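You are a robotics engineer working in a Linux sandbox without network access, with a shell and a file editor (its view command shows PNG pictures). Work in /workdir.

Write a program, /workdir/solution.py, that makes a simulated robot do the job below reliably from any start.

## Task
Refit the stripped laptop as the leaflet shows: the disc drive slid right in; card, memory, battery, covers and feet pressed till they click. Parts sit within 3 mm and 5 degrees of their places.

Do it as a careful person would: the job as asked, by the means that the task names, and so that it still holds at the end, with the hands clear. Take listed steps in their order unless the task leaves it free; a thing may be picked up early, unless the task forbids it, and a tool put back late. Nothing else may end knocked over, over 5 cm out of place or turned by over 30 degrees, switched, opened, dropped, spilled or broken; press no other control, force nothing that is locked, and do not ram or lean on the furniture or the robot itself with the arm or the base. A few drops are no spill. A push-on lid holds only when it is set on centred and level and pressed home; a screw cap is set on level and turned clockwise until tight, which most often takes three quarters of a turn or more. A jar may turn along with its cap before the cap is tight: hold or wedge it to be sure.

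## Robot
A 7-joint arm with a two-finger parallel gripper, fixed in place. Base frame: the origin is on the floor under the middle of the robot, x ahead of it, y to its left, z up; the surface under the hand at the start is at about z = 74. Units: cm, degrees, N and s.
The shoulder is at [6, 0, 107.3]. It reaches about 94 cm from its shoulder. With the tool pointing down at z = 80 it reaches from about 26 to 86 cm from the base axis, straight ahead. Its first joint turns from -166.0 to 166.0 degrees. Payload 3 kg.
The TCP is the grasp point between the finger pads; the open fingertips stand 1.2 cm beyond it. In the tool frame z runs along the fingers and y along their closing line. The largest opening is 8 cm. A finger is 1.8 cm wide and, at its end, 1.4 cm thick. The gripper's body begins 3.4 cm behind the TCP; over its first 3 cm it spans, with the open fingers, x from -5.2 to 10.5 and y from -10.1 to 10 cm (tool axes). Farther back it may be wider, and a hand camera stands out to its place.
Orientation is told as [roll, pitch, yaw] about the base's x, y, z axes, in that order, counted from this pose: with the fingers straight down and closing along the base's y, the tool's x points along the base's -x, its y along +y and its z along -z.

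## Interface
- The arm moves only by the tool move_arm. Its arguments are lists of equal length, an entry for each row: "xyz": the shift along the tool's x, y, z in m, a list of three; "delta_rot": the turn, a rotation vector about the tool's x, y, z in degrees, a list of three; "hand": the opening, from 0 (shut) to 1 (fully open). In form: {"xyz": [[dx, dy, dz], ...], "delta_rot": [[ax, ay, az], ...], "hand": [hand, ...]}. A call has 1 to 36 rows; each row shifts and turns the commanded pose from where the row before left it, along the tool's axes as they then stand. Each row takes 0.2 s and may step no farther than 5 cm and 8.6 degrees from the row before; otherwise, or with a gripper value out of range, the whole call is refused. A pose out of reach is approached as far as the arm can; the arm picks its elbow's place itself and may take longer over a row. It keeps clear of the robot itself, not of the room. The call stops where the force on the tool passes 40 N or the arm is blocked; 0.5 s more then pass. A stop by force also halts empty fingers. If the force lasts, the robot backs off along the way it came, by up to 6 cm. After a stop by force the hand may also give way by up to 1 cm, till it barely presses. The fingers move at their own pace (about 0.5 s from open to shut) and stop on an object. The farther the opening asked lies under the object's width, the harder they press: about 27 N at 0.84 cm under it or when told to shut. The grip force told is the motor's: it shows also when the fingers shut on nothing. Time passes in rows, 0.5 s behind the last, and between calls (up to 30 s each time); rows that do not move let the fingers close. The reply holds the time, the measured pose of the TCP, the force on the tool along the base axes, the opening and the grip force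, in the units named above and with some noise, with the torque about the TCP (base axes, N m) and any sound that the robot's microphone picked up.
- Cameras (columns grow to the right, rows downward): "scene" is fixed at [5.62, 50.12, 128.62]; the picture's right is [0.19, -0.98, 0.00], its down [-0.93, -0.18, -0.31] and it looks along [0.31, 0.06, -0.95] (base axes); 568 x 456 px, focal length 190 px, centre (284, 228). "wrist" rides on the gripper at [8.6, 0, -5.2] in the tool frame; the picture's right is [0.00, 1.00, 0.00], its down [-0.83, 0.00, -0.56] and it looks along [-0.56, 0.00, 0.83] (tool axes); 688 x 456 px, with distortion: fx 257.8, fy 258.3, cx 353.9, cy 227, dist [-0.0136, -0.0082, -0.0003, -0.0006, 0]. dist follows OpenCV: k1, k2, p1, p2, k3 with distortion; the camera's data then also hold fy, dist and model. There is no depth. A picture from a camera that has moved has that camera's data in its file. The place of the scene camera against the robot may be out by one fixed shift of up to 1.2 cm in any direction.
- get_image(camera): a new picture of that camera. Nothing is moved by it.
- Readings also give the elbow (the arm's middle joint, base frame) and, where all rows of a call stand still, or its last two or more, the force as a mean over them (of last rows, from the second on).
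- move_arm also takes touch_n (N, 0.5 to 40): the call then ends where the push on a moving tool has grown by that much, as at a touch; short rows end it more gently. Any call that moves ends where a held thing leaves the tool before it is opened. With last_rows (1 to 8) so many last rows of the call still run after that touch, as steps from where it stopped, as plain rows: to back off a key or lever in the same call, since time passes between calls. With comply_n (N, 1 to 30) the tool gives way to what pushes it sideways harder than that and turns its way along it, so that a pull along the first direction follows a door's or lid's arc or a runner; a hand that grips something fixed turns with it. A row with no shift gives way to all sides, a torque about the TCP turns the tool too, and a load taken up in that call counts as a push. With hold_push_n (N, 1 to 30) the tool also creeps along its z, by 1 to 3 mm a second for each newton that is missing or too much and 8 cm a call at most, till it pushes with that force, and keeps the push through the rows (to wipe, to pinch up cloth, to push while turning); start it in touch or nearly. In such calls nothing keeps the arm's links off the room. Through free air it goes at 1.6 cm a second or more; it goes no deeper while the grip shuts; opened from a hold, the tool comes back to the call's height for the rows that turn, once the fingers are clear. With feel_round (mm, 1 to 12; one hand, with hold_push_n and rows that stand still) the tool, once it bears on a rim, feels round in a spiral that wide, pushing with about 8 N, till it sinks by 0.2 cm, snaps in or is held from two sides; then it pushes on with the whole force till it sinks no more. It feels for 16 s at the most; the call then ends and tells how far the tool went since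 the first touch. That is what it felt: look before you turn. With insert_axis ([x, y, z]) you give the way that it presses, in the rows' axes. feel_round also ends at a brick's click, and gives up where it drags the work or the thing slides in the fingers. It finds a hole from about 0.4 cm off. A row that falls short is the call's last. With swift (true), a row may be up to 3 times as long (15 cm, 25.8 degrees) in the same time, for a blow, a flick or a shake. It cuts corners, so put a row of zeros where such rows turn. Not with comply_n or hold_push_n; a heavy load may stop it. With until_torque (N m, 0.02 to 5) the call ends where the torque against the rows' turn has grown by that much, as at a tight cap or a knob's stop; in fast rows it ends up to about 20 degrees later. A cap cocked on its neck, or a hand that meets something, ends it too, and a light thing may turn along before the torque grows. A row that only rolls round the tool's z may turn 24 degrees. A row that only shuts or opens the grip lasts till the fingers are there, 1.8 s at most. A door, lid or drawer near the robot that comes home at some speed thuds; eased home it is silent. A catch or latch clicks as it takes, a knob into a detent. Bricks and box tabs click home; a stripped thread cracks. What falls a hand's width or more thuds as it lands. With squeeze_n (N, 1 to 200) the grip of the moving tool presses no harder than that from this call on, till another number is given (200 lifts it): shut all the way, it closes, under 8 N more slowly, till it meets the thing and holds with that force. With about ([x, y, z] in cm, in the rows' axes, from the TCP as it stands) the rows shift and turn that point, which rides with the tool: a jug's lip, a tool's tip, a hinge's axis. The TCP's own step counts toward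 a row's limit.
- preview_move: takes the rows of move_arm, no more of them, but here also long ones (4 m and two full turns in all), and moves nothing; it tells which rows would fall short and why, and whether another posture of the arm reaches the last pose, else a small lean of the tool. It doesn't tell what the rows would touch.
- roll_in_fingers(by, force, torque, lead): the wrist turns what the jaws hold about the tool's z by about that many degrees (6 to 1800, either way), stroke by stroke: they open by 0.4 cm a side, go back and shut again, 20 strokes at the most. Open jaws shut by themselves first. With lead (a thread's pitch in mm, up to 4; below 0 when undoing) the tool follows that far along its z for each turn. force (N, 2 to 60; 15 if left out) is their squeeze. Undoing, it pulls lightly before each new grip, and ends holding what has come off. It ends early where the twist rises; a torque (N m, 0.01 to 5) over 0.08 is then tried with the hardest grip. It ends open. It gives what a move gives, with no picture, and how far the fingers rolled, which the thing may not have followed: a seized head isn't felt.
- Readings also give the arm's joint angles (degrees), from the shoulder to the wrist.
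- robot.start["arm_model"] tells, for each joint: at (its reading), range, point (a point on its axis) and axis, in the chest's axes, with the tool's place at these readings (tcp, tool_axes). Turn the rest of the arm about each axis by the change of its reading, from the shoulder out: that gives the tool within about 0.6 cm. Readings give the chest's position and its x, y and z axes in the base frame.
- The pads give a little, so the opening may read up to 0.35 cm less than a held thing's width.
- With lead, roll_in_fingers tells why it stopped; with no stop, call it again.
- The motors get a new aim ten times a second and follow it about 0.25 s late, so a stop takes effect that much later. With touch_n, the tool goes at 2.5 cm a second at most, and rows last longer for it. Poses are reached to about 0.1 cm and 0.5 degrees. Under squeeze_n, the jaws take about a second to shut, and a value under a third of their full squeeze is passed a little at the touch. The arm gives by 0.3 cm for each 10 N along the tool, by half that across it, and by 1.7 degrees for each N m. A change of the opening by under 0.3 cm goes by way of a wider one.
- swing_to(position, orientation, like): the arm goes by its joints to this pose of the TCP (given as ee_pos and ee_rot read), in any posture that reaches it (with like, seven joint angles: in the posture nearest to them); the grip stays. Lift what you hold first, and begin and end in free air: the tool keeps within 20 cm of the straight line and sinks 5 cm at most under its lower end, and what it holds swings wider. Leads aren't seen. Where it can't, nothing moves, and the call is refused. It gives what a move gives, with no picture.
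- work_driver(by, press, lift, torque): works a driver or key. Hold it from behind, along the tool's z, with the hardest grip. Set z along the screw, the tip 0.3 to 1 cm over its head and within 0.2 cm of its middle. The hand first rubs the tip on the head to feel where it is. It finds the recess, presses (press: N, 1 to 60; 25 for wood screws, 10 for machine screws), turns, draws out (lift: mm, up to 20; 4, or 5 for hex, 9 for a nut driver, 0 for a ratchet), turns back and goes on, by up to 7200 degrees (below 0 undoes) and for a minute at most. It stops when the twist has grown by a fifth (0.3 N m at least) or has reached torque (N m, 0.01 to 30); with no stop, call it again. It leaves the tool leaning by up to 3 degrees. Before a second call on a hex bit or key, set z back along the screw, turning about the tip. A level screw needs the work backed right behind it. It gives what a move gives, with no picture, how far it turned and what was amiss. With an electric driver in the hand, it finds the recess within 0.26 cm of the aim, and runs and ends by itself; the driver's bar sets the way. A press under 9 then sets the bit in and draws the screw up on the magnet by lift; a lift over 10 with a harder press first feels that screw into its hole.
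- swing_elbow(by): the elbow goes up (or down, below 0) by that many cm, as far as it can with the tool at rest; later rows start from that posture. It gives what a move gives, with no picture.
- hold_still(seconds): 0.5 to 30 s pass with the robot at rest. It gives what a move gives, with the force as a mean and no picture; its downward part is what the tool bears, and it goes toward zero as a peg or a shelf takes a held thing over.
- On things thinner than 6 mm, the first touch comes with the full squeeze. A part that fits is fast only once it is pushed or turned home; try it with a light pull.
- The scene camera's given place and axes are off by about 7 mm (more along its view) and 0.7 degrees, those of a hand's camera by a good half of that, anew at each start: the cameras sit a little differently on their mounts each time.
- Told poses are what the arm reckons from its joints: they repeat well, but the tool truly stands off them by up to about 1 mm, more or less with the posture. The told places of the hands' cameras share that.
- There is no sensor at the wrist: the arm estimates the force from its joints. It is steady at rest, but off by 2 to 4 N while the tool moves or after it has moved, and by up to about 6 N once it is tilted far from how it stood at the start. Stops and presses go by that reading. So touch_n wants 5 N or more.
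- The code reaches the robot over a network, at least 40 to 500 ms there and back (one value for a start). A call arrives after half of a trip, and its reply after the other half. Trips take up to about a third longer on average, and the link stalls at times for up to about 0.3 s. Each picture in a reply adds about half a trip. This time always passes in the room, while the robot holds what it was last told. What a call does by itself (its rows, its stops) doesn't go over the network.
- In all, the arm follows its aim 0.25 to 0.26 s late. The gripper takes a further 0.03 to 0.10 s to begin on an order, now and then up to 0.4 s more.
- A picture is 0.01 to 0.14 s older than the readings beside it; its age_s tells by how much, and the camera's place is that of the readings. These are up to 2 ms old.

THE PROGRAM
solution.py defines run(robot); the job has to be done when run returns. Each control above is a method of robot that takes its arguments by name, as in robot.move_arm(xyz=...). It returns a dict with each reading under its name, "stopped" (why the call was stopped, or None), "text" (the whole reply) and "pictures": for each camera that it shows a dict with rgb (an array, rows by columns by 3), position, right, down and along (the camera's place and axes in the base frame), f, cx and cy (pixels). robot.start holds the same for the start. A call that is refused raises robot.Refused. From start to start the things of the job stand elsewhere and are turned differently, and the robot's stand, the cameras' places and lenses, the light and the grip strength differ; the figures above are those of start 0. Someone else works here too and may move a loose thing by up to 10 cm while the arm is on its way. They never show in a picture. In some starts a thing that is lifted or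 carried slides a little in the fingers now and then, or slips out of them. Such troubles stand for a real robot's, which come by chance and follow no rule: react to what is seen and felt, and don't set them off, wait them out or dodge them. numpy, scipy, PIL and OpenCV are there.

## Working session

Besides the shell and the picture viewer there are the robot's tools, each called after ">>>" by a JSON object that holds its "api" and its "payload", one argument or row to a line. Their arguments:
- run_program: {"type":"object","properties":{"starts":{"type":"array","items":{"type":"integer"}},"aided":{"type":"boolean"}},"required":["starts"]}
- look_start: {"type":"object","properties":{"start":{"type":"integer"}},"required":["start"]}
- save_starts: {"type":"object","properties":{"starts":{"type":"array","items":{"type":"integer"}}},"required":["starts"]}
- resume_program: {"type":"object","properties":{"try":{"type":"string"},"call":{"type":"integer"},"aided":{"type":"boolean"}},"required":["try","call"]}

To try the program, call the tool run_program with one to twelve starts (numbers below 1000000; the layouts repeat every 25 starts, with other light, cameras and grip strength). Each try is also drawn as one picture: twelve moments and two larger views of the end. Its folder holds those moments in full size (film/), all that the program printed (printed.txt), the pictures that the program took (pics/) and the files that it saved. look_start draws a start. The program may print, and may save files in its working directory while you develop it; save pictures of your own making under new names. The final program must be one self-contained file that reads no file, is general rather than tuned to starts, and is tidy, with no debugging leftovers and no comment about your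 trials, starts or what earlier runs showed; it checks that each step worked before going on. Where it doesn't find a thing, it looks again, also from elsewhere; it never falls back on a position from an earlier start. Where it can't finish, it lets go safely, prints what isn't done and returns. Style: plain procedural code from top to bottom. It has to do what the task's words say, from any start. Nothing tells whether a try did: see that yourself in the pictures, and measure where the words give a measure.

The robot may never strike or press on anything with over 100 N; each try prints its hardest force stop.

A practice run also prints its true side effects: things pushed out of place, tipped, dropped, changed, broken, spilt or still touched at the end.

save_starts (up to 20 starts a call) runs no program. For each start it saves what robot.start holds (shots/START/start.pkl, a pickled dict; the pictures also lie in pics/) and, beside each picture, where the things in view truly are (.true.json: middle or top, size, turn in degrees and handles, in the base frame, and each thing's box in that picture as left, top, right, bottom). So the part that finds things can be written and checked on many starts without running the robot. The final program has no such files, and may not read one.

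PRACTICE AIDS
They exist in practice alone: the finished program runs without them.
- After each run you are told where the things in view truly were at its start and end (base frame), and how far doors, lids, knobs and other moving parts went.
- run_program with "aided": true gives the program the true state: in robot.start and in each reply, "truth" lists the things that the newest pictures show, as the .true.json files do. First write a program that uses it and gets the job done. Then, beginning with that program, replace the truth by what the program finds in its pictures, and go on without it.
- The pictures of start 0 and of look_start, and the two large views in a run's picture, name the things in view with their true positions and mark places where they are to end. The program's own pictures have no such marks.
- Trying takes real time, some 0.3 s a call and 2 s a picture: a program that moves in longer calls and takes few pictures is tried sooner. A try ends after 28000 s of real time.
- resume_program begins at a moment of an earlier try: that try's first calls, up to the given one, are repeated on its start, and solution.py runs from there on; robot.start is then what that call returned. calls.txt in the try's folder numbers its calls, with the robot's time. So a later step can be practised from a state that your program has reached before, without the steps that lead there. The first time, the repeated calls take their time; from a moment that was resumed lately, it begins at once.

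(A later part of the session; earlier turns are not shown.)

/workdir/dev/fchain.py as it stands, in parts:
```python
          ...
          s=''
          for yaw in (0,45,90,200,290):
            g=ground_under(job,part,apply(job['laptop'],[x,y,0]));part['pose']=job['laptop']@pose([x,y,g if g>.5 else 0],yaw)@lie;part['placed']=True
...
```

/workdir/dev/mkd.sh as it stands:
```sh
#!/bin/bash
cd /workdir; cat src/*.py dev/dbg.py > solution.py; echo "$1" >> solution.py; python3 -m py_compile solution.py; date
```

```bash
cd /workdir && cat src/00_head.py src/30_motion.py src/60_place.py src/70_drive.py
```

```text
"""Refits the stripped laptop in the order of its leaflet.

Lengths are in cm, angles in degrees, and poses are 4 x 4 matrices in the base frame. The laptop's frame lies on the
bench under its middle, with x to the right and y toward the battery bay, as in the leaflet's view from above. A part's
frame lies in its underside and has the laptop's axes once the part is fitted.
"""
import cv2
import numpy as np
from scipy.spatial.transform import Rotation

BENCH = 74.0  # the height of the bench, roughly
TRIES = 20  # for each part


# ---------------------------------------------------------------- poses

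def pose(position=(0, 0, 0), yaw=0.0):
    T = turn([0, 0, yaw])
    T[:3, 3] = position
    return T


def turn(vector, about=(0, 0, 0)):
    T = np.eye(4)
    T[:3, :3] = cv2.Rodrigues(np.radians(np.asarray(vector, float)))[0]
    T[:3, 3] = about - T[:3, :3] @ about
    return T


def inverse(T):
    return np.linalg.inv(T)


def apply(T, points):
    return np.asarray(points, float) @ T[:3, :3].T + T[:3, 3]


def raised(T, height):
    return pose([0, 0, height]) @ T


def wrap(angle, period=360.0):
    return (angle + period / 2) % period - period / 2


def yaw_of(T):
    return np.degrees(np.arctan2(T[1, 0] - T[0, 1], T[0, 0] + T[1, 1]))


def tilt_of(T):
    return np.degrees(np.arccos(np.clip(T[2, 2], -1, 1)))


def gap(A, B):
    """The shift and the rotation vector, along the base axes, that lead from pose A to pose B."""
    return np.r_[B[:3, 3] - A[:3, 3], Rotation.from_matrix(B[:3, :3] @ A[:3, :3].T).as_rotvec(degrees=True)]


def moved(T, step):
    return pose(step[:3]) @ turn(step[3:], T[:3, 3]) @ T


def length(vector):
    return float(np.linalg.norm(vector))


def grid(*ticks):
    return np.stack(np.meshgrid(*ticks), -1).reshape(-1, len(ticks))


# ---------------------------------------------------------------- the arm

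FLIP = np.diag([-1.0, 1.0, -1.0, 1.0])
TIP = 1.23  # from the TCP to the fingertips
CRUISE = 7.5  # the TCP's height over the bench on the empty hand's way
HOVER = 2.4  # how far before a grip the hand stops to look
DOWN = np.array([0.0, 0.0, -1.0])


def hand_at(position, yaw, pitch=0.0):
    """A tool pose with the fingers down and the camera looking toward yaw; pitch turns its look farther down."""
    return pose(position, yaw) @ turn([0, pitch, 0]) @ FLIP


def backed(tool, distance):
    return tool @ pose([0, 0, -distance])


def tool_of(reading):
    T = pose(reading["ee_pos"])
    T[:3, :3] = Rotation.from_euler("xyz", reading["ee_rot"], degrees=True).as_matrix()
    return T @ FLIP


def forward(job, joints):
    """The tool's pose at these joint angles, and its Jacobian."""
    model = job["arm"]
    T, axes, points = pose(job["chest"]), [], []
    for axis, point, angle in zip(np.array(model["axis"]), model["point"], joints - np.array(model["at"])):
        axes.append(T[:3, :3] @ axis)
        points.append(apply(T, point))
        T = T @ turn(axis * angle, point)
    tool = pose(model["tcp"])
    tool[:3, :3] = np.array(model["tool_axes"]).T
    tool = T @ tool
    return tool, np.c_[np.radians(np.cross(axes, tool[:3, 3] - points)), np.array(axes) / 3].T


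def bearing(job, position):
    return np.degrees(np.arctan2(position[1] - job["shoulder"][1], position[0] - job["shoulder"][0]))


def radius(job, position):
    return length((position - job["shoulder"])[:2])


def solve(job, target, joints):
    """Joint angles near the given ones that reach the pose with the same swivel of the elbow, or None."""
    low, high = job["limits"]
    for _ in range(25):
        tool, jacobian = forward(job, joints)
        error = gap(tool, target) / [1, 1, 1, 3, 3, 3]
        if length(error) < 0.02:
            return joints
        jacobian[:, 2] = 0
        step = jacobian.T @ np.linalg.solve(jacobian @ jacobian.T + 1e-4 * np.eye(6), error)
        joints = np.clip(joints + step * min(1, 25 / np.abs(step).max()), low + 0.5, high - 0.5)
    return None


def posture(job, *targets):
    """Joint angles for the first pose from which the arm can go on through the others, and how easy that is (0 to 7).

    An easy posture has the elbow up and is well away from joint limits and singular postures.
    """
    low, high = job["limits"]
    toward, middle = bearing(job, targets[0][:3, 3]), (low[6] + high[6]) / 2
    best, best_ease = None, 0.0
    for swivel in (0, -25, 25, -55, 55, -82, 82):
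        roll = middle + wrap(toward - yaw_of(targets[0] @ FLIP) + 0.5 * swivel - middle)
        path, ease = [np.array([toward - swivel, 25, swivel, 140, -0.7 * swivel, 35, roll])], 7 - abs(swivel) / 60
        for target in targets:
            path.append(solve(job, target, path[-1]) if ease > best_ease else None)
            if path[-1] is None:
                break
            room = np.minimum(path[-1] - low, high - path[-1]) - [4, 4, 4, 0.8, 4, 4, 4]
            freedom = np.degrees(np.linalg.svd(forward(job, path[-1])[1])[1][-1])
            ease = min(ease, min(freedom, 4) + min(room.min() / 3, 3) - abs(swivel) / 60) if room.min() > 0 else 0
        else:
            if ease > best_ease:
                best, best_ease = path[1], ease
    return best, best_ease


def listen(job, reading):
    """Notes which part near the hand is heard to snap home, or to pop out again."""
    parts = [(length((seat_of(job, part) - job["tool"])[:2, 3]), part) for part in job["parts"] if part["name"] in CLICKS]
    for word in str(reading.get("heard", "")).split():
        for distance, part in sorted(parts, key=lambda pair: pair[0]):
            if ("snap" in word or "click" in word) and not part["clicked"] and part["placed"] and distance < 12:
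                part["clicked"] = True
                break
            if "pop" in word and part["clicked"]:
                part.update(clicked=False, fitted=False, pose=seat_of(job, part))
                break


def note(job, reading, aim):
    """Keeps a reply and the commanded pose; tells whether the move ran to its end."""
    whole = not reading["stopped"] and not any(key.startswith("out of reach") for key in reading)
    job["reading"], job["tool"] = reading, tool_of(reading)
    job["aim"] = aim if whole else job["tool"]
    listen(job, reading)
    return whole


def move(job, *targets, step=3.0, rest=0, opening=None, **options):
    """Takes the tool along straight lines through the targets, by step cm a row, and rests for some rows."""
    if opening is not None:
        job["opening"] = float(np.clip(opening, 0, 8))
    rows, T = [], job["aim"]
    for target in targets:
        way = gap(T, target)
        count = int(max(1, np.ceil(length(way[:3]) / step), np.ceil(length(way[3:]) / min(8, 8 * step))))
        for _ in range(count):
            rows.append((T[:3, :3].T @ way[:3] / count / 100, T[:3, :3].T @ way[3:] / count, moved(T, way / count)))
            T = rows[-1][2]
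    rows += [(np.zeros(3), np.zeros(3), T)] * rest
    for first in range(0, len(rows), 36):
        shifts, turns, aims = zip(*rows[first:first + 36])
        reading = job["robot"].move_arm(xyz=np.array(shifts).tolist(), delta_rot=np.array(turns).tolist(),
                                        hand=[job["opening"] / 8] * len(aims), **options)
        if not note(job, reading, aims[-1]):
            return False
    return True


def settle(job, target):
    """Brings the tool to the target, making up for what the arm falls short by."""
    whole = move(job, target, step=0.5, touch_n=8)
    for _ in range(3):
        error = gap(job["tool"], target)[:3]
        if not whole or length(error) > 0.5 or length(error * [1, 1, 0.7]) < 0.05:
            break
        whole = move(job, pose(0.7 * error) @ job["aim"])
    return whole


def ease_in(job, target, way, first, last=0.0, give=0.2):
    """Takes the tool along the way in short stages, from first to last cm before the target.

    It ends early at a click, or where the tool is held back so that the arm gives by so many cm (about 3 N a mm).
    It tells how far is left to the target.
    """
    whole = settle(job, pose(-way * first) @ target)
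    stages = max(1, int(np.ceil((first - last) / 0.28)))
    for left in np.linspace(first, last, stages + 1)[:-1]:
        if not whole or (target - job["tool"])[:3, 3] @ way > left + give or job["reading"].get("heard"):
            break
        whole = move(job, pose(way * (first - last) / stages) @ job["aim"], step=0.15)
    return (target - job["tool"])[:3, 3] @ way


def swing(job, target, joints):
    angles = Rotation.from_matrix((target @ FLIP)[:3, :3]).as_euler("xyz", degrees=True)
    try:
        reading = job["robot"].swing_to(position=target[:3, 3].tolist(), orientation=angles.tolist(), like=joints.tolist())
    except job["robot"].Refused:
        return False
    return note(job, reading, target)


def hops(job, first, last, depth=0):
    """Postures that lead from the first to the last so that the tool keeps near the straight line between them."""
    A, B = forward(job, first)[0], forward(job, last)[0]
    leans = [gap(np.eye(4), pose(yaw=-yaw_of(T @ FLIP)) @ T @ FLIP)[3:] for T in (A, B)]
    nearest = min(36, radius(job, A[:3, 3]), radius(job, B[:3, 3]))
    strays = False
    for share in (0.25, 0.75, 0.5):
        joints = first + share * (last - first)
        tool, position = forward(job, joints)[0], A[:3, 3] + share * (B - A)[:3, 3]
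        position += pose(yaw=bearing(job, position))[:3, 0] * max(0, nearest - radius(job, position))
        wanted = pose(position, yaw_of(tool @ FLIP)) @ turn(leans[0] + share * (leans[1] - leans[0])) @ FLIP
        error = gap(wanted, tool)
        strays |= length(error[:3]) > 2.5 or error[2] < -0.4 or length(error[3:]) > 5
    if not strays:
        return [last]
    for nearer in (0, 1.5, 4) if depth < 4 else ():
        middle = solve(job, pose(-nearer * pose(yaw=bearing(job, position))[:3, 0]) @ wanted, joints)
        if middle is not None:
            halves = hops(job, first, middle, depth + 1), hops(job, middle, last, depth + 1)
            return None if None in halves else halves[0] + halves[1]
    return None


def ranged(job, tool, near, far=np.inf):
    """The pose shifted away from the shoulder or toward it, till the wrist is between these distances from it."""
    wrist = backed(tool, 21)[:3, 3]
    return pose(pose(yaw=bearing(job, wrist))[:3, 0] * (np.clip(radius(job, wrist), near, far) - radius(job, wrist))) @ tool


def way_down(job, target, height):
    """Poses that lead down toward the target from cruising height; they keep the wrist well out from the shoulder."""
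    over = raised(target, max(0.0, job["laptop"][2, 3] + height - target[2, 3]))
    if radius(job, backed(over, 21)[:3, 3]) > 33:
        return [over]
    return [ranged(job, over, 35), raised(over, -min(over[2, 3] - target[2, 3], 1.4 if job["hold"] is None else 0.0))]


def cruise(job, tool):
    """The TCP's height at which the hand, turned like this, takes what it holds safely over everything."""
    if job["hold"] is None:
        return CRUISE
    corners = corners_of(job["held"]["name"], tool @ job["hold"]) - tool[:3, 3]
    top = max([3.2] + [corners_of(part["name"], part["seat"])[:, 2].max() for part in job["parts"] if part["fitted"]])
    return top + 1.3 + max(TIP + 0.3, np.max(0.09 * np.linalg.norm(corners[:, :2], axis=1) - corners[:, 2]))


def swings(job, start, ends):
    """The postures by which the arm swings from where it is, round the leaflet, to the first of the ends; or None."""
    stops, path = [ends], [np.array(job["reading"]["joint angles"])]
    if job["leaflet"] is not None:
        behind = pose(yaw=yaw_of(job["leaflet"]))[:3, 1]
        for T in (ends[0], start):
            depth = (T - job["leaflet"])[:3, 3] @ behind + 12
            if depth > 0:
                stops.insert(0, [pose(-behind * (depth + 1)) @ T])
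    for stop in stops:
        joints = posture(job, *stop)[0]
        leg = None if joints is None else hops(job, path[-1], joints)
        if leg is None:
            return None
        path += leg
    return path[1:]


def travel(job, target, *later):
    """Takes the tool over everything on the bench to the target or over it, in a posture that suits the later poses."""
    down = way_down(job, target, cruise(job, target))
    if posture(job, *down, target, *later)[0] is None:
        return False
    up = way_down(job, job["aim"], cruise(job, job["aim"]))[::-1]
    if length(gap(job["aim"], up[-1])) > 0.2 and not move(job, *up, step=1.5):
        return False
    path = swings(job, job["aim"], [*down, target, *later])
    if path is None and move(job, ranged(job, job["aim"], 43, 62), step=2):
        down.insert(0, ranged(job, down[0], 43, 62))
        path = swings(job, job["aim"], [*down, target, *later])
    if path is None or not all(swing(job, forward(job, joints)[0], joints) for joints in path[:-1]):
        return False
    return swing(job, down[0], path[-1]) and move(job, *down[1:], step=1.5)


def width(job):
    return job["reading"]["gripper_width"]


def look(job):
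    """A new view from the hand's camera, placed by the calibrated mount."""
    reading = job["robot"].get_image(camera="wrist")
    listen(job, reading)
    view = make_view(reading["pictures"]["wrist"])
    view["tool"] = view["camera"] @ inverse(job["told mount"])
    view["tool"][:3, 3] = job["tool"][:3, 3]
    view["camera"] = view["tool"] @ job["mount"]
    view["blockers"] = [(shape(finger_pieces(width(job)), 0.1), view["tool"])]
    job["tool"] = view["tool"]
    return classify(view, white_of([view]) if job["white"] is None else job["white"])


def calibrate(job, views, laptop):
    """Fits the camera's mount and the laptop's pose together, to the edges of the laptop and of the open fingers."""
    prior = np.diag(1 / np.square([2, 2, 1, 0.05, 0.05, 5, 0.5, 0.5, 0.5, 0.6, 0.6, 0.6]))
    for reach in (5, 4, 4, 3, 3, 2, 2, 1.5, 1.5):
        normal = prior.copy()
        pull = prior @ np.r_[gap(laptop, pose(laptop[:3, 3], yaw_of(laptop))), gap(job["mount"], job["told mount"])]
        for view in views:
            fingers, bare = dict(view["blockers"][0][0], solids=[]), dict(view, blockers=[])
            for thing, T, seen_by, share in ((SHAPES["laptop"], laptop, view, 1), (fingers, view["tool"], bare, 0)):
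                points, slopes, offsets, clarity, _ = match_edges(seen_by, thing, T, [], reach)
                axes, eye = view["tool"][:3, :3], view["camera"][:3, 3]
                rows = np.c_[share * slopes, share * np.radians(np.cross(points - T[:3, 3], slopes)),
                             -slopes @ axes, -np.radians(np.cross(points - eye, slopes)) @ axes]
                weighted = rows.T * trust(offsets, clarity, reach) * (0.1 if share else 1)
                normal, pull = normal + weighted @ rows, pull + weighted @ offsets
        step = np.linalg.solve(normal, pull)
        laptop, job["mount"] = moved(laptop, step[:6]), moved(job["mount"], step[6:])
        for view in views:
            view["camera"] = view["tool"] @ job["mount"]
    return laptop


def mount_from_fingers(job, views):
    """A first estimate of the camera's mount: the shift that lays the open fingers' dark pads on those in the views."""
    view = dict(views[0], camera=job["told mount"])
    grey = np.log(np.mean([v["image"].mean(2) for v in views], axis=0) + 10)
    pads = views[0]["blockers"][0][0]
    outward = np.array([(0, 0, 1), (0, -1, 0), (-1.5, 0, 0), (0, 0, 1), (0, 1, 0), (-1.5, 0, 0)])[pads["lines"]]
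    best = np.zeros(3)
    for spread, apart in ((1.0, 0.14), (0.25, 0.06)):
        shifts = best + np.mgrid[-1:1:21j, -1:1:21j, -1:1:21j].reshape(3, -1).T * spread
        outer, inner = (sample(grey, project(view, pads["points"] + s * outward - shifts[:, None])) for s in (apart, -apart))
        best = shifts[np.argmax((outer - inner).mean(1))]
    job["mount"] = pose(best) @ job["told mount"]
    for view in views:
        view["camera"] = view["tool"] @ job["mount"]


def begin(robot):
    start = robot.start
    tool, chest = tool_of(start), np.array(start["chest position"])
    told = inverse(tool) @ camera_of(start["pictures"]["wrist"])
    return {"robot": robot, "reading": start, "tool": tool, "aim": tool, "opening": 8.0, "chest": chest,
            "arm": start["arm_model"], "held": None, "hold": None,
            "shoulder": chest + start["arm_model"]["point"][0], "told mount": told, "mount": told,
            "limits": np.array(start["arm_model"]["range"]).T, "white": None, "laptop": pose([0, 0, BENCH]), "leaflet": None,
            "stands": np.zeros((0, 3)),
            "parts": [{"name": name, "seat": pose(seat), "pose": None, "placed": False, "clicked": False, "fitted": False,
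                       "tried": [], "doubts": []} for name, seat in STEPS]}


# ---------------------------------------------------------------- fitting

def seating(job, part):
    """The tool's pose that seats the held part, and the height over it at which the fingers can let go, if any."""
    grasp = inverse(job["hold"])
    return seat_of(job, part) @ grasp, release_height(job, part, grasp, width(job), 0.25)


def line_up(job, part):
    """Looks at the held part and the laptop together, and gives the seating that follows from that."""
    for followed in (False, True):
        view = look(job)
        if not track_held(job, part, view):
            break
        if track_laptop(job, [view], False) > 0.55 or followed:
            return seating(job, part)
        if not (follow_laptop(job) and holding(job) and travel(job, seating(job, part)[0])):
            break
    return None, None


def put_in(job, part):
    """Lowers the held part into its seat, feeling round if it catches, and lets go; tells whether it got that far."""
    goal, lift = seating(job, part)
    if lift is None or not travel(job, goal):
        return False
    goal, lift = line_up(job, part)
    for x, y in ((0, 0), (0, 0), (0.12, 0), (-0.12, 0), (0, 0.1), (0, -0.1), (0.25, 0), (-0.25, 0), (0, 0)):
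        if lift is not None:
            hover = raised(goal, max(entry_height(part), lift + 0.2) + 0.1)
            move(job, hover, step=0.5, rest=1, touch_n=8 if job["aim"][2, 3] > hover[2, 3] else 40)
            goal, lift = line_up(job, part)
        if lift is None:
            return False
        part["placed"], goal = True, pose(pose(yaw=yaw_of(goal @ FLIP))[:3, :2] @ [x, y]) @ goal
        beyond = 0.28 if part["name"] in CLICKS and not lift else 0.0
        left = ease_in(job, goal, DOWN, max(entry_height(part), lift + 0.2), lift - beyond, give=0.25)
        if part["clicked"] or left < max(lift + 0.14, entry_height(part) - 0.7) or not holding(job):
            break
    let_go(job)
    part["pose"] = seat_of(job, part)
    return True


def inspect(job, part):
    """How far the part is off its seat, in two close views: three shifts and three turns, or None if it isn't there."""
    views = [look_at(job, middle_of(part["name"], seat_of(job, part)), side) for side in (-50, 50)]
    track_laptop(job, views)
    thing, seat = in_clutter(SHAPES[part["name"]]), seat_of(job, part)
    size = np.ptp(thing["points"], axis=0)
    guesses = [seat @ pose([0, 0, z]) @ turn(np.degrees([x / size[1], y / size[0], 0])) for z, x, y in
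               ((0, 0, 0), (0.3, 0, 0), (0.6, 0, 0), (0.2, 0.4, 0), (0.2, -0.4, 0), (0.2, 0, 0.4), (0.2, 0, -0.4))]
    fits = [refit(job, part, T, views, [0.2, 0.2, 0.2, 4, 4, 3]) for T in guesses + [pin_down(job, part, seat, views)[0]]]
    colours = likeness(thing, np.array([T for T, _ in fits]), views)
    found, support = fits[np.argmax([support for _, support in fits] + colours)]
    if support < 0.35:
        return None
    part["pose"] = found
    return gap(np.eye(4), inverse(seat) @ found)


def press(job, part, give):
    """Presses on the part's middle with the shut fingers; till it clicks, they rub it toward its seat and round it.

    A part that clicks before it is right down is pressed on. A battery that lies right down without a click has missed
    its catch, and is drawn back to where it can be gripped.
    """
    top = SHAPES[part["name"]]["solids"][:2, 1, 2].max() + 0.03
    tools = [seat_of(job, part) @ hand_at([0, 0, top + TIP], GRIPS[part["name"]][0][3] + flip) for flip in (0, 180)]
    tool = max(tools, key=lambda tool: ease_of(job, tool))
    off = gap(seat_of(job, part), part["pose"])[:3]
    rub = [(0, 1.1)] if part["name"] == "battery" and off[2] < 0.2 else [(0, 0), *circle(0, 0, 0.25)[::4], (0, 0)]
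    if travel(job, tool) and move(job, rest=2, opening=0):
        ease_in(job, pose(off * [1, 1, 0]) @ tool, DOWN, max(0.0, off[2]) + 0.5, -give, give)
        for shift in rub:
            if not part["clicked"]:
                depth = tool[2, 3] - job["tool"][2, 3] + min(give, 0.5)
                move(job, pose(job["laptop"][:3, :2] @ shift) @ raised(tool, -depth), step=0.1)
        if part["clicked"] and job["tool"][2, 3] > tool[2, 3] + 0.03:
            move(job, raised(job["aim"], tool[2, 3] - job["aim"][2, 3] - 0.45), step=0.15, rest=2)
        move(job, job["tool"], raised(job["tool"], 2.5), step=0.5)


def secure(job, part):
    """Checks that the part sits right and has clicked if it is to, pressing it where it lies in its seat but isn't home."""
    for give in (0.45, 0.7, None) if part["name"] in CLICKS else (0.15, 0.2, None):
        if part["clicked"]:
            return True
        off = inspect(job, part)
        if off is None or length(off[:2]) > 0.5 or length(off[3:5]) > 18 or abs(off[5]) > 6:
            return False
        if part["name"] not in CLICKS and off[2] < 0.13 and length(off[:2]) < 0.2 and length(off[3:]) < 2.5:
            return True
        if part["name"] == "foot" and give != 0.45 and off[2] < 0.12:
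            part["pose"] = part["pose"] @ FOOT_ROLLS[2]
            return False
        if give:
            press(job, part, give)
    return False


def park_battery(job, part):
    """Lays the battery into its open bay a little behind its seat, to be taken by its top edges and pressed home."""
    seat = part["seat"]
    part["seat"] = pose([0, 0.9, 0]) @ seat
    for _ in range(TRIES):
        if pick_up(job, part) and put_in(job, part):
            break
        if holding(job):
            set_aside(job, part)
    part.update(seat=seat, placed=False)


def fit_part(job, part):
    """Fetches the part, sets it into its seat and secures it; starts afresh from wherever it lies if that fails."""
    if part["name"] == "battery" and not part["placed"]:
        park_battery(job, part)
    if part["placed"] and secure(job, part):
        return True
    for _ in range(TRIES):
        if pick_up(job, part):
            put_in(job, part)
        if holding(job):
            set_aside(job, part)
        elif at_seat(job, part, 0.45):
            part["placed"] = True
            if secure(job, part):
                return True
    return False


# ---------------------------------------------------------------- the disc drive

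def drag(job, part, point, path):
    """Presses the open fingertips on the drive at this point of its top and slides it through the level poses of the path."""
    start, things = part["pose"], things_besides(job, part)
    height = job["laptop"][2, 3] + BEFORE_BAY[2] if tilt_of(start) > 3 else start[2, 3]
    levels = [pose([*T[:2, 3], height], yaw_of(T)) for T in [start] + path]
    best, best_ease = None, 0.0
    for yaw in range(0, 360, 30):
        touch = pose([*point, 1.28], yaw) @ turn([0, 3, 0]) @ hand_at([-0.7, 0, TIP], 0)
        tools = [T @ touch for T in levels[:-1:1 + len(levels) // 8] + levels[-1:]]
        if all(hand_clear(job, tool, 8, 8.6, things) for tool in tools):
            ease = posture(job, *way_down(job, tools[0], CRUISE), *tools)[1] / (1 + abs(touch[:2, 1] @ point))
            if ease > best_ease:
                best, best_ease, hold = tools, ease, inverse(touch)
    if best is None or not travel(job, *best) or not move(job, rest=1, opening=8):
        return False
    ease_in(job, best[0], DOWN, 0.3, -0.45, give=0.3)
    way = [raised(T @ inverse(hold), job["tool"][2, 3] - best[0][2, 3] - 0.42) for T in levels]
    for _ in range(3):
        if move(job, *way, step=0.45):
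            break
        way = way[np.argmin([length(gap(job["tool"], tool)) for tool in way]):]
    part["pose"] = job["tool"] @ hold
    move(job, raised(job["tool"], 2), step=0.5)
    return True


def line_up_drive(job, part):
    """Slides the drive to where it has room to turn, turns it, and brings it before its bay.

    It turns while it slides round in small loops, for its stand then hardly resists the turn.
    """
    yaw = wrap(yaw_of(part["pose"]) - yaw_of(job["laptop"]))
    clear, before = job["before bay"], job["laptop"] @ pose([-24.6, -3.8, 0])
    if tilt_of(part["pose"]) > 3:
        uphill = part["pose"][2, :2] / length(part["pose"][2, :2])
        return drag(job, part, 2.5 * uphill, [clear @ pose(yaw=yaw)])
    if abs(yaw) < 6:
        return drag(job, part, np.zeros(2), [before])
    angles = np.linspace(yaw, 0, int(abs(yaw) / 3) + 2)
    loops = [clear @ pose([0.6 * np.cos(angle / 4.5), 1.2 * np.sin(angle / 4.5), 0], angle) for angle in angles]
    return drag(job, part, np.zeros(2), loops + [before]) or drag(job, part, np.zeros(2), loops[:len(loops) // 2])


def start_drive(job, part):
    """Slides one far corner of the drive into the bay and against its wall, and then the other."""
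    corners = ((-17.3, -9.65, 3), (-16.3, -9.7, 3), (-16.2, -10.15, 3), (-16.0, -10.12, 0), (-14.8, -9.98, 0))
    path = [job["laptop"] @ pose([x, y, 0], yaw) @ pose([-6.67, 6.38, 0]) for x, y, yaw in corners]
    return drag(job, part, np.array([-2.5, 0.0]), path)


def push_drive(job, part):
    """Pushes on the drive's front plate with the sides of the fingers; tells whether it is home then."""
    front = apply(inverse(job["laptop"]) @ part["pose"], [-6.67, 0, 0])[0]
    for yaw in (0, 180):
        first, last = (job["laptop"] @ hand_at([x, -3.6, 1.8 + TIP], yaw) for x in (front - 1.6, -18.12))
        if travel(job, first, last) and move(job, raised(first, 1.8), step=1.0, opening=1.2):
            if not move(job, first, step=0.3, touch_n=6):
                return False
            ease_in(job, last, job["laptop"][:3, 0], 0.4, -0.12, give=0.12)
            pushed = job["tool"]
            move(job, pose(-0.7 * job["laptop"][:3, 0]) @ pushed, step=0.4)
            part["pose"] = part["pose"] @ pose([apply(inverse(part["pose"]), pushed[:3, 3])[0] + 7.57, 0, 0])
            views = [look_at(job, apply(job["laptop"], [-18, -3.6, 2]), side, 8) for side in (-90, -20)]
            track_laptop(job, views)
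            part["pose"], support = refit(job, part, part["pose"], views, [0.2, 0.05, 0.02, 0.1, 0.1, 0.2])
            return support > 0.3 and length(gap(seat_of(job, part), part["pose"])[:2]) < 0.22
    return False


def fit_drive(job, part):
    """Takes the drive a step nearer home each time, going by where it is seen to lie."""
    for _ in range(TRIES):
        if not locate(job, part):
            return False
        if length((inverse(job["laptop"]) @ part["pose"])[:2, 3] - [-20, -3.6]) < 6:
            views = [look_at(job, apply(job["laptop"], [-17, -3.6, 2]), side, 10) for side in (-75, 0)]
            track_laptop(job, views)
            part["pose"] = refit(job, part, part["pose"], views, [0.2, 0.2, 0.05, 0.3, 0.3, 1])[0]
        off = gap(np.eye(4), inverse(seat_of(job, part)) @ part["pose"])
        if off[0] < -15.5 or abs(off[1]) > 1 or length(off[3:]) > 5:
            line_up_drive(job, part)
        elif off[0] < -12:
            start_drive(job, part)
        elif push_drive(job, part):
            return True
    return False
```

```bash
cd /workdir && sed -i 's/for x,y in \[(6.3,17.2).*\]:/for x,y in [(6.6,3.5)]:/; s/for yaw in (0,45,90,200,290)/for yaw in (0,45,200)/' dev/fchain.py && timeout 550 python3 dev/fchain.py 040_start230; cat dev/dbg.py
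```

```text
040_start230 leaflet [-1.28 29.91  0.01 63.03 -0.01 -6.33]
  6.6   3.5 .    .    .     |a.   ,    ,     |.    .    .     2.6s
inverted a,
inverted a.


# ======== debug layer
import pickle,time,os,sys,traceback
np.set_printoptions(suppress=True,linewidth=220,precision=2)
_BASE=['stopped','text','time','ee_pos','ee_rot','contact_force','torque','gripper_width','gripper_force','joint angles','elbow',"joints allow a turn about the tool's z of",'chest position','chest axes','truth','pictures','mean force','stops so far','arm_model']
_D=dict(n=0,depth=0,log=None,job=None,sum=[],t0=time.time())
def _log(*a): print('  '*_D['depth']+' '.join(str(x) for x in a),file=_D['log'],flush=True)
def _rel(T):
    R=inverse(_D['job']['laptop'])@T;return np.r_[R[:3,3],gap(np.eye(4),pose(yaw=-yaw_of(R))@R)[3:5],yaw_of(R)]
def _fmt(x):
    if isinstance(x,np.ndarray) and x.shape==(4,4): return str(_rel(x if x[2,2]>-.3 else x@FLIP))
    if isinstance(x,dict): return x.get('name','v%s'%x.get('id','') if 'image' in x else '')
    if isinstance(x,(list,tuple)): return '('+','.join(_fmt(i) for i in x[:5])+')'
    if isinstance(x,(float,np.floating)): return '%.2f'%x
    return str(x)
class _R:
    def __init__(s,r): s.r=r;s.start=r.start;s.Refused=r.Refused
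    def __getattr__(s,n):
        def f(**k):
            try: r=getattr(s.r,n)(**k)
            except s.r.Refused as e: _log('REFUSED',n,str(e)[:200]);raise
            _D['n']+=1;_D['last']=r
            if 'left the tool' in str(r.get('stopped'))+r['text']: _D['sum'].append('SLIP#%d'%_D['n'])
            if 'limit at' in str(r.get('stopped')): _D['sum'].append('FORCE#%d'%_D['n'])
            if r.get('heard'): _D['sum'].append(r['heard'])
            if time.time()-_D['t0']>LIMIT: raise SystemExit('time limit')
            ex=[(a[:40],str(v)[:110]) for a,v in r.items() if a not in _BASE]+([r['stopped'][:80]] if r.get('stopped') and n!='move_arm' else [])
            if n!='get_image' and(n=='move_arm' or ex):
                L=_D['job']['laptop'];_log('#%d'%_D['n'],n[:2],'t%.0f'%r['time'],_rel(tool_of(r)@FLIP),'F',(np.array(r.get('mean force',r['contact_force']))@L[:3,:3]).round(1),'w',r['gripper_width'],*ex)
            return r
        return f
def _wrap(name,args=True):
    g=globals()[name]
    def f(*a,**k):
        if args:_log(name,*[_fmt(x) for x in a[1:]]);_D['depth']+=1
        h0=_D['job']['hold']
        try: r=g(*a,**k)
        finally: _D['depth']-=args
        job=_D['job']
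        if name=='track_held' and job['hold'] is not None and h0 is not None and (length(gap(h0,job['hold'])[:3])>.22 or length(gap(h0,job['hold'])[3:])>4): _D['sum'].append('slid#%d%s'%(_D['n'],gap(h0,job['hold'])[[0,2,4]].round(2).tolist()))
        if name=='track_held' and job['hold'] is None: _log('LOST')
        elif name=='track_held': _log('held',gap(np.eye(4),FLIP@job['hold']@pose(yaw=-yaw_of(FLIP@job['hold']))),'yaw %.1f'%yaw_of(FLIP@job['hold']),'s %.2f'%job['held support'],'at',_fmt(a[1]['pose']),_fmt(a[2]),r)
        elif name=='track_laptop': _log('laptop',job['laptop'][:3,3],'%.2f'%yaw_of(job['laptop']),'s %.2f'%_D['sup'],_fmt(a[1]),r)
        elif name=='choose_grasp': _log('grasp',None if r is None else (r[0],_fmt(a[1]['pose']@r[1]),r[3],'lift',release_height(job,a[1],r[1],r[2])))
        elif name=='pin_down': _log('pin',a[1]['name'],_fmt(r),_fmt(a[3]) if len(a[3])<4 else '')
        elif name=='ease_in': _log('ease_in',_fmt(a[1]),a[3:],'left %.2f'%r)
        else: _log('->',name,_fmt(r))
        if name in('grip','put_in','press','set_aside','search','inspect','line_up_drive','start_drive','push_drive'): _D['sum'].append(name[:4]+('' if r is True or r is np.True_ or name in('press','set_aside') else ':'+','.join('%.2g'%round(x,2) for x in r) if isinstance(r,np.ndarray) else ':'+_fmt(r)))
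        return r
    globals()[name]=f
for _n in('find_laptop','survey','search','locate','grip','set_aside','put_in','inspect','press','line_up_drive','start_drive','push_drive'):_wrap(_n)
for _n in('track_held','track_laptop','choose_grasp','pin_down','find_leaflet','refit','ease_in'):_wrap(_n,False)
_fit=fit
def fit(*a,**k):
    r=_fit(*a,**k);_D['sup']=r[1];return r
_travel=travel
def travel(job,T,*l):
    r=_travel(job,T,*l)
    _D['nt']=0 if r else _D.get('nt',0)+1
    if not r:_log('no travel',_fmt(T),job['reading']['stopped'],job['reading']['joint angles'])
    if _D['nt']>60: raise SystemExit('too many failed travels')
    return r
_look=look
def look(job):
    v=_look(job);v['id']=_D['n']
    pickle.dump(dict(view={k:x for k,x in v.items() if k not in('image','colours','blockers')},rgb=cv2.imencode('.png',np.asarray(_D['last']['pictures']['wrist']['rgb'],np.uint8))[1],width=width(job),truth=_D['last'].get('truth'),job={k:x for k,x in job.items() if k not in('robot','views','reading')}),open('v%d.pkl'%_D['n'],'wb'))
    return v
def run(robot):
    _D['log']=open('log.txt','w');robot=_R(robot);t0=time.time()
    if RESUME:
        job=pickle.load(open(RESUME,'rb'));_D['n']=job.pop('n');job['robot']=robot;_D['job']=job
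        for p,(n,s) in zip(job['parts'],STEPS): p['seat']=pose(s);p.setdefault('doubts',[])
    else:
        job=_D['job']=begin(robot)
        if not find_laptop(job): print('NO LAPTOP');return
        find_parts(job);_log('parts',*['\n   %s %s'%(p['name'],_fmt(p['pose'])) for p in job['parts']])
    for _ in range(26):
        todo=[(i,part) for i,part in enumerate(job['parts']) if not(part['fitted'] or part.get('skipped') or (ONLY and i not in ONLY))]
        if not todo: break
        i,part=todo[0]
        job['reading']={k:v for k,v in job['reading'].items() if k!='pictures'}
        pickle.dump(dict({k:x for k,x in job.items() if k!='robot'},n=_D['n']),open('job%d_%d.pkl'%(i,_D['n']),'wb'))
        _log('=====',i,part['name'],'call',_D['n']);_D['sum']=[];n0=_D['n']
        part['fitted']=fit_drive(job,part) if part['name']=='drive' else fit_part(job,part)
        part['skipped']=not part['fitted']
        if VERBOSE or not part['fitted'] or len(_D["sum"])>(7 if part["name"]=="battery" else 5) or any(w[:4] in('slid','SLIP','FORC','sear') for w in _D['sum']): print(i,part['name'],n0,'OK' if part['fitted'] else 'FAILED',*_D['sum'][:14])
        if not part['fitted'] and not GO_ON: break
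    look_at(job,job['laptop'][:3,3],0,18,20)
    print('fitted',sum(bool(p['fitted']) for p in job['parts']),'clicks',sum(p['clicked'] for p in job['parts']),'calls',_D['n'],'t',job['reading']['time'],'real %.0f'%(time.time()-t0),'L',job['laptop'][:3,3],'%.2f'%yaw_of(job['laptop']))
_run=run
def run(robot):
    try: _run(robot)
    except Exception as e: print('CRASH',repr(e),[(f.name,f.lineno) for f in traceback.extract_tb(e.__traceback__) if f.name!='f'][2:])
LIMIT=900;RESUME=None;ONLY=None;GO_ON=True;VERBOSE=True
```

```bash
cd /workdir && ls runs | tail -30; ls runs/040_start250/job12* runs/040_start275/job1*; dev/mkd.sh "LIMIT=3000;GO_ON=False;VERBOSE=True;RESUME='/workdir/runs/040_start250/job12_741.pkl'"; sed -n 660,720p runs/045_start405/calls.txt | cut -c1-200
```

```text
040_start239
040_start250
040_start275
041_start239
042_start239
043_start315
043_start316
043_start317
043_start318
043_start319
043_start320
043_start321
043_start322
043_start323
043_start324
043_start326
043_start327
044_start238
045_start400
045_start403
045_start404
045_start405
045_start406
045_start407
045_start408
045_start409
045_start410
045_start411
045_start412
045_start414
runs/040_start250/job12_741.pkl
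runs/040_start275/job10_459.pkl
runs/040_start275/job11_559.pkl
runs/040_start275/job12_598.pkl
runs/040_start275/job1_78.pkl
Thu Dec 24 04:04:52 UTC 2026
660 896.7 s swing_to
661 897.5 s move_arm
662 897.6 s get_image
663 899.6 s swing_to
664 900.4 s move_arm
665 900.5 s get_image
666 903.6 s swing_to
667 905.2 s swing_to
668 906.2 s swing_to
669 907.0 s move_arm
670 907.0 s get_image
671 908.1 s swing_to
672 910.7 s swing_to
673 911.7 s swing_to
674 912.4 s move_arm
675 912.5 s get_image
676 915.1 s swing_to
677 916.8 s swing_to
678 917.7 s swing_to
679 919.1 s move_arm
680 921.8 s move_arm
681 924.8 s move_arm
682 926.4 s move_arm
683 927.4 s move_arm
684 929.1 s swing_to
685 930.5 s move_arm
686 930.5 s get_image
687 933.3 s swing_to
688 934.1 s move_arm
689 934.2 s get_image
690 936.6 s swing_to
691 938.0 s swing_to
692 938.8 s move_arm
693 938.9 s get_image
694 940.9 s swing_to
695 941.7 s move_arm
696 941.8 s get_image
697 944.0 s swing_to
698 945.6 s swing_to
699 946.5 s swing_to
700 947.3 s move_arm
701 947.4 s get_image
702 948.4 s swing_to
703 951.1 s swing_to
704 952.0 s swing_to
705 952.7 s move_arm
706 952.8 s get_image
707 955.4 s swing_to
708 957.2 s swing_to
709 958.1 s swing_to
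710 959.5 s move_arm
711 962.3 s move_arm
712 965.3 s move_arm
713 966.9 s move_arm
714 967.8 s move_arm
715 971.5 s swing_to
716 972.9 s move_arm
717 973.0 s get_image
718 975.7 s swing_to
719 976.5 s move_arm
720 976.6 s get_image
```

>>> {"api": "resume_program", "payload": {
  "try": "040_start250",
  "call": 741
}}

```text
start 250: the program ran to its end; ended at 1659 s after 266 calls; force stops 0; side effects: none; picture: runs/046_start250/film.png
truly, at the start (base frame, cm): laptop processor middle [29.7, 22.6, 75.5], turned -56.0 degrees; heat pipe middle [9.5, 80.6, 75.9], turned -45.0 degrees; laptop fan middle [34.5, 16.8, 75.8], turned -45.0 degrees; small solid-state disk middle [45.9, 18.7, 75.7], turned 45.0 degrees; slim disc drive middle [-4.0, 62.6, 76.2], turned -45.0 degrees; wireless card middle [40.7, 12.2, 75.3], turned -48.0 degrees; laptop memory stick middle [36.0, 29.2, 75.4], turned -57.0 degrees; laptop memory stick middle [40.8, 25.2, 75.4], turned -33.0 degrees; long battery pack middle [-15.9, 78.2, 75.2], turned 130.0 degrees; vented bay cover middle [5.2, 72.0, 75.8], turned -49.0 degrees; plain bay cover middle [51.4, 35.6, 75.8], turned -45.0 degrees; push-in foot middle [59.0, 57.1, 74.8], turned 179.0 degrees; push-in foot middle [37.5, 5.7, 74.7], turned -64.0 degrees; stripped laptop middle [20.9, 47.7, 75.6], turned -45.0 degrees
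truly, at the end (base frame, cm): slim disc drive middle [10.9, 52.7, 76.1], turned -45.0 degrees; long battery pack middle [27.3, 54.1, 76.3], turned -45.0 degrees; vented bay cover middle [26.3, 43.9, 77.5], turned -45.0 degrees; plain bay cover middle [20.4, 38.1, 77.5], turned -45.0 degrees; push-in foot middle [36.5, 44.3, 77.5], turned 133.0 degrees; push-in foot middle [17.6, 63.5, 77.5], turned 134.0 degrees; stripped laptop middle [20.8, 47.7, 75.6], turned -45.0 degrees; leaflet middle [42.2, 77.5, 87.3], turned -45.0 degrees
12 foot 741 OK grip put_:False set_ grip put_ insp:-0.03,0.17,0.18,22,1.1,-0.42 grip put_ insp:0.17,-0.03,0.11,-0.01,-11,0.03 pres insp:-0.02,-0.01,-0.05,1.5,-0.46,0.25 grip put_:False set_
fitted 13 clicks 8 calls 1006 t 1658.3 real 569 L [20.78 47.68 74.06] -45.60
```

```bash
cd /workdir && grep -nE "^(grasp|grip|put_in|set_aside|-> (grip|put_in|inspect|locate)|press|search)|heard|LOST" runs/046_start250/log.txt | cut -c1-190 | head -90
```

```text
7:-> locate True
8:grasp ((0, np.float64(0.0), np.float64(0.0)), '[ 41.55 -17.83   1.65   0.08   0.01 -19.05]', np.float64(3.2), 'lift', np.float64(0.0))
9:grip foot (0,0.00,0.00) [  19.14  -48.35  -72.23    0.      0.   -134.83] 1.40 3.20
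22:-> grip True
25:put_in foot
26:-> put_in False
27:set_aside foot
41:-> locate True
42:grasp ((1, np.float64(0.0), np.float64(0.5)), '[-27.18 -10.69   3.27   0.22 -21.95  91.99]', np.float64(4.2), 'lift', np.float64(1.08))
43:grip foot (1,0.00,0.50) [ 19.95 -49.15 -71.67   0.    68.   -44.83] 2.40 4.20
53:-> grip True
56:put_in foot
68:-> put_in True
83:-> inspect [-0.03  0.17  0.18 22.41  1.05 -0.42]
88:-> locate True
89:grasp ((1, np.float64(0.0), np.float64(0.25)), '[-13.47   8.21   4.84   1.21 -22.26  91.25]', np.float64(4.2), 'lift', np.float64(0.0))
90:grip foot (1,0.00,0.25) [ 19.41 -48.26 -71.96   0.     0.   135.43] 2.40 4.20
101:-> grip True
104:put_in foot
128:-> put_in True
143:-> inspect [  0.17  -0.03   0.11  -0.01 -11.39   0.03]
144:press foot 0.45
174:-> inspect [-0.02 -0.01 -0.05  1.47 -0.46  0.25]
179:-> locate True
180:grasp ((1, np.float64(0.0), np.float64(0.0)), '[-13.55   7.87   4.73   0.52  48.45 -91.32]', np.float64(4.2), 'lift', None)
181:grip foot (1,0.00,0.00) [ 20.04 -48.92 -74.55  -0.    47.   135.4 ] 2.40 4.20
192:-> grip True
195:put_in foot
196:-> put_in False
197:set_aside foot
217:-> locate True
218:grasp ((1, np.float64(0.0), np.float64(0.0)), '[-25.72  -9.19   3.04   0.15  43.12   0.45]', np.float64(4.2), 'lift', None)
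219:grip foot (1,0.00,0.00) [ 20.04 -48.92 -71.92   0.   -47.   135.4 ] 2.40 4.20
229:-> grip True
232:put_in foot
233:-> put_in False
234:set_aside foot
253:-> locate True
254:grasp ((0, np.float64(0.0), np.float64(0.0)), '[-27.34  -9.25   3.27   0.2    0.   121.16]', np.float64(3.2), 'lift', np.float64(0.0))
255:grip foot (0,0.00,0.00) [  19.4   -48.28  -72.19    0.      0.   -134.6 ] 1.40 3.20
265:-> grip True
268:put_in foot
279:  #998 mo t1648 [ -13.52    8.8     4.45    0.3    -2.6  -179.99] F [-3.6 -0.7  2. ] w 1.29 ('heard', 'snap')
284:-> put_in True
```

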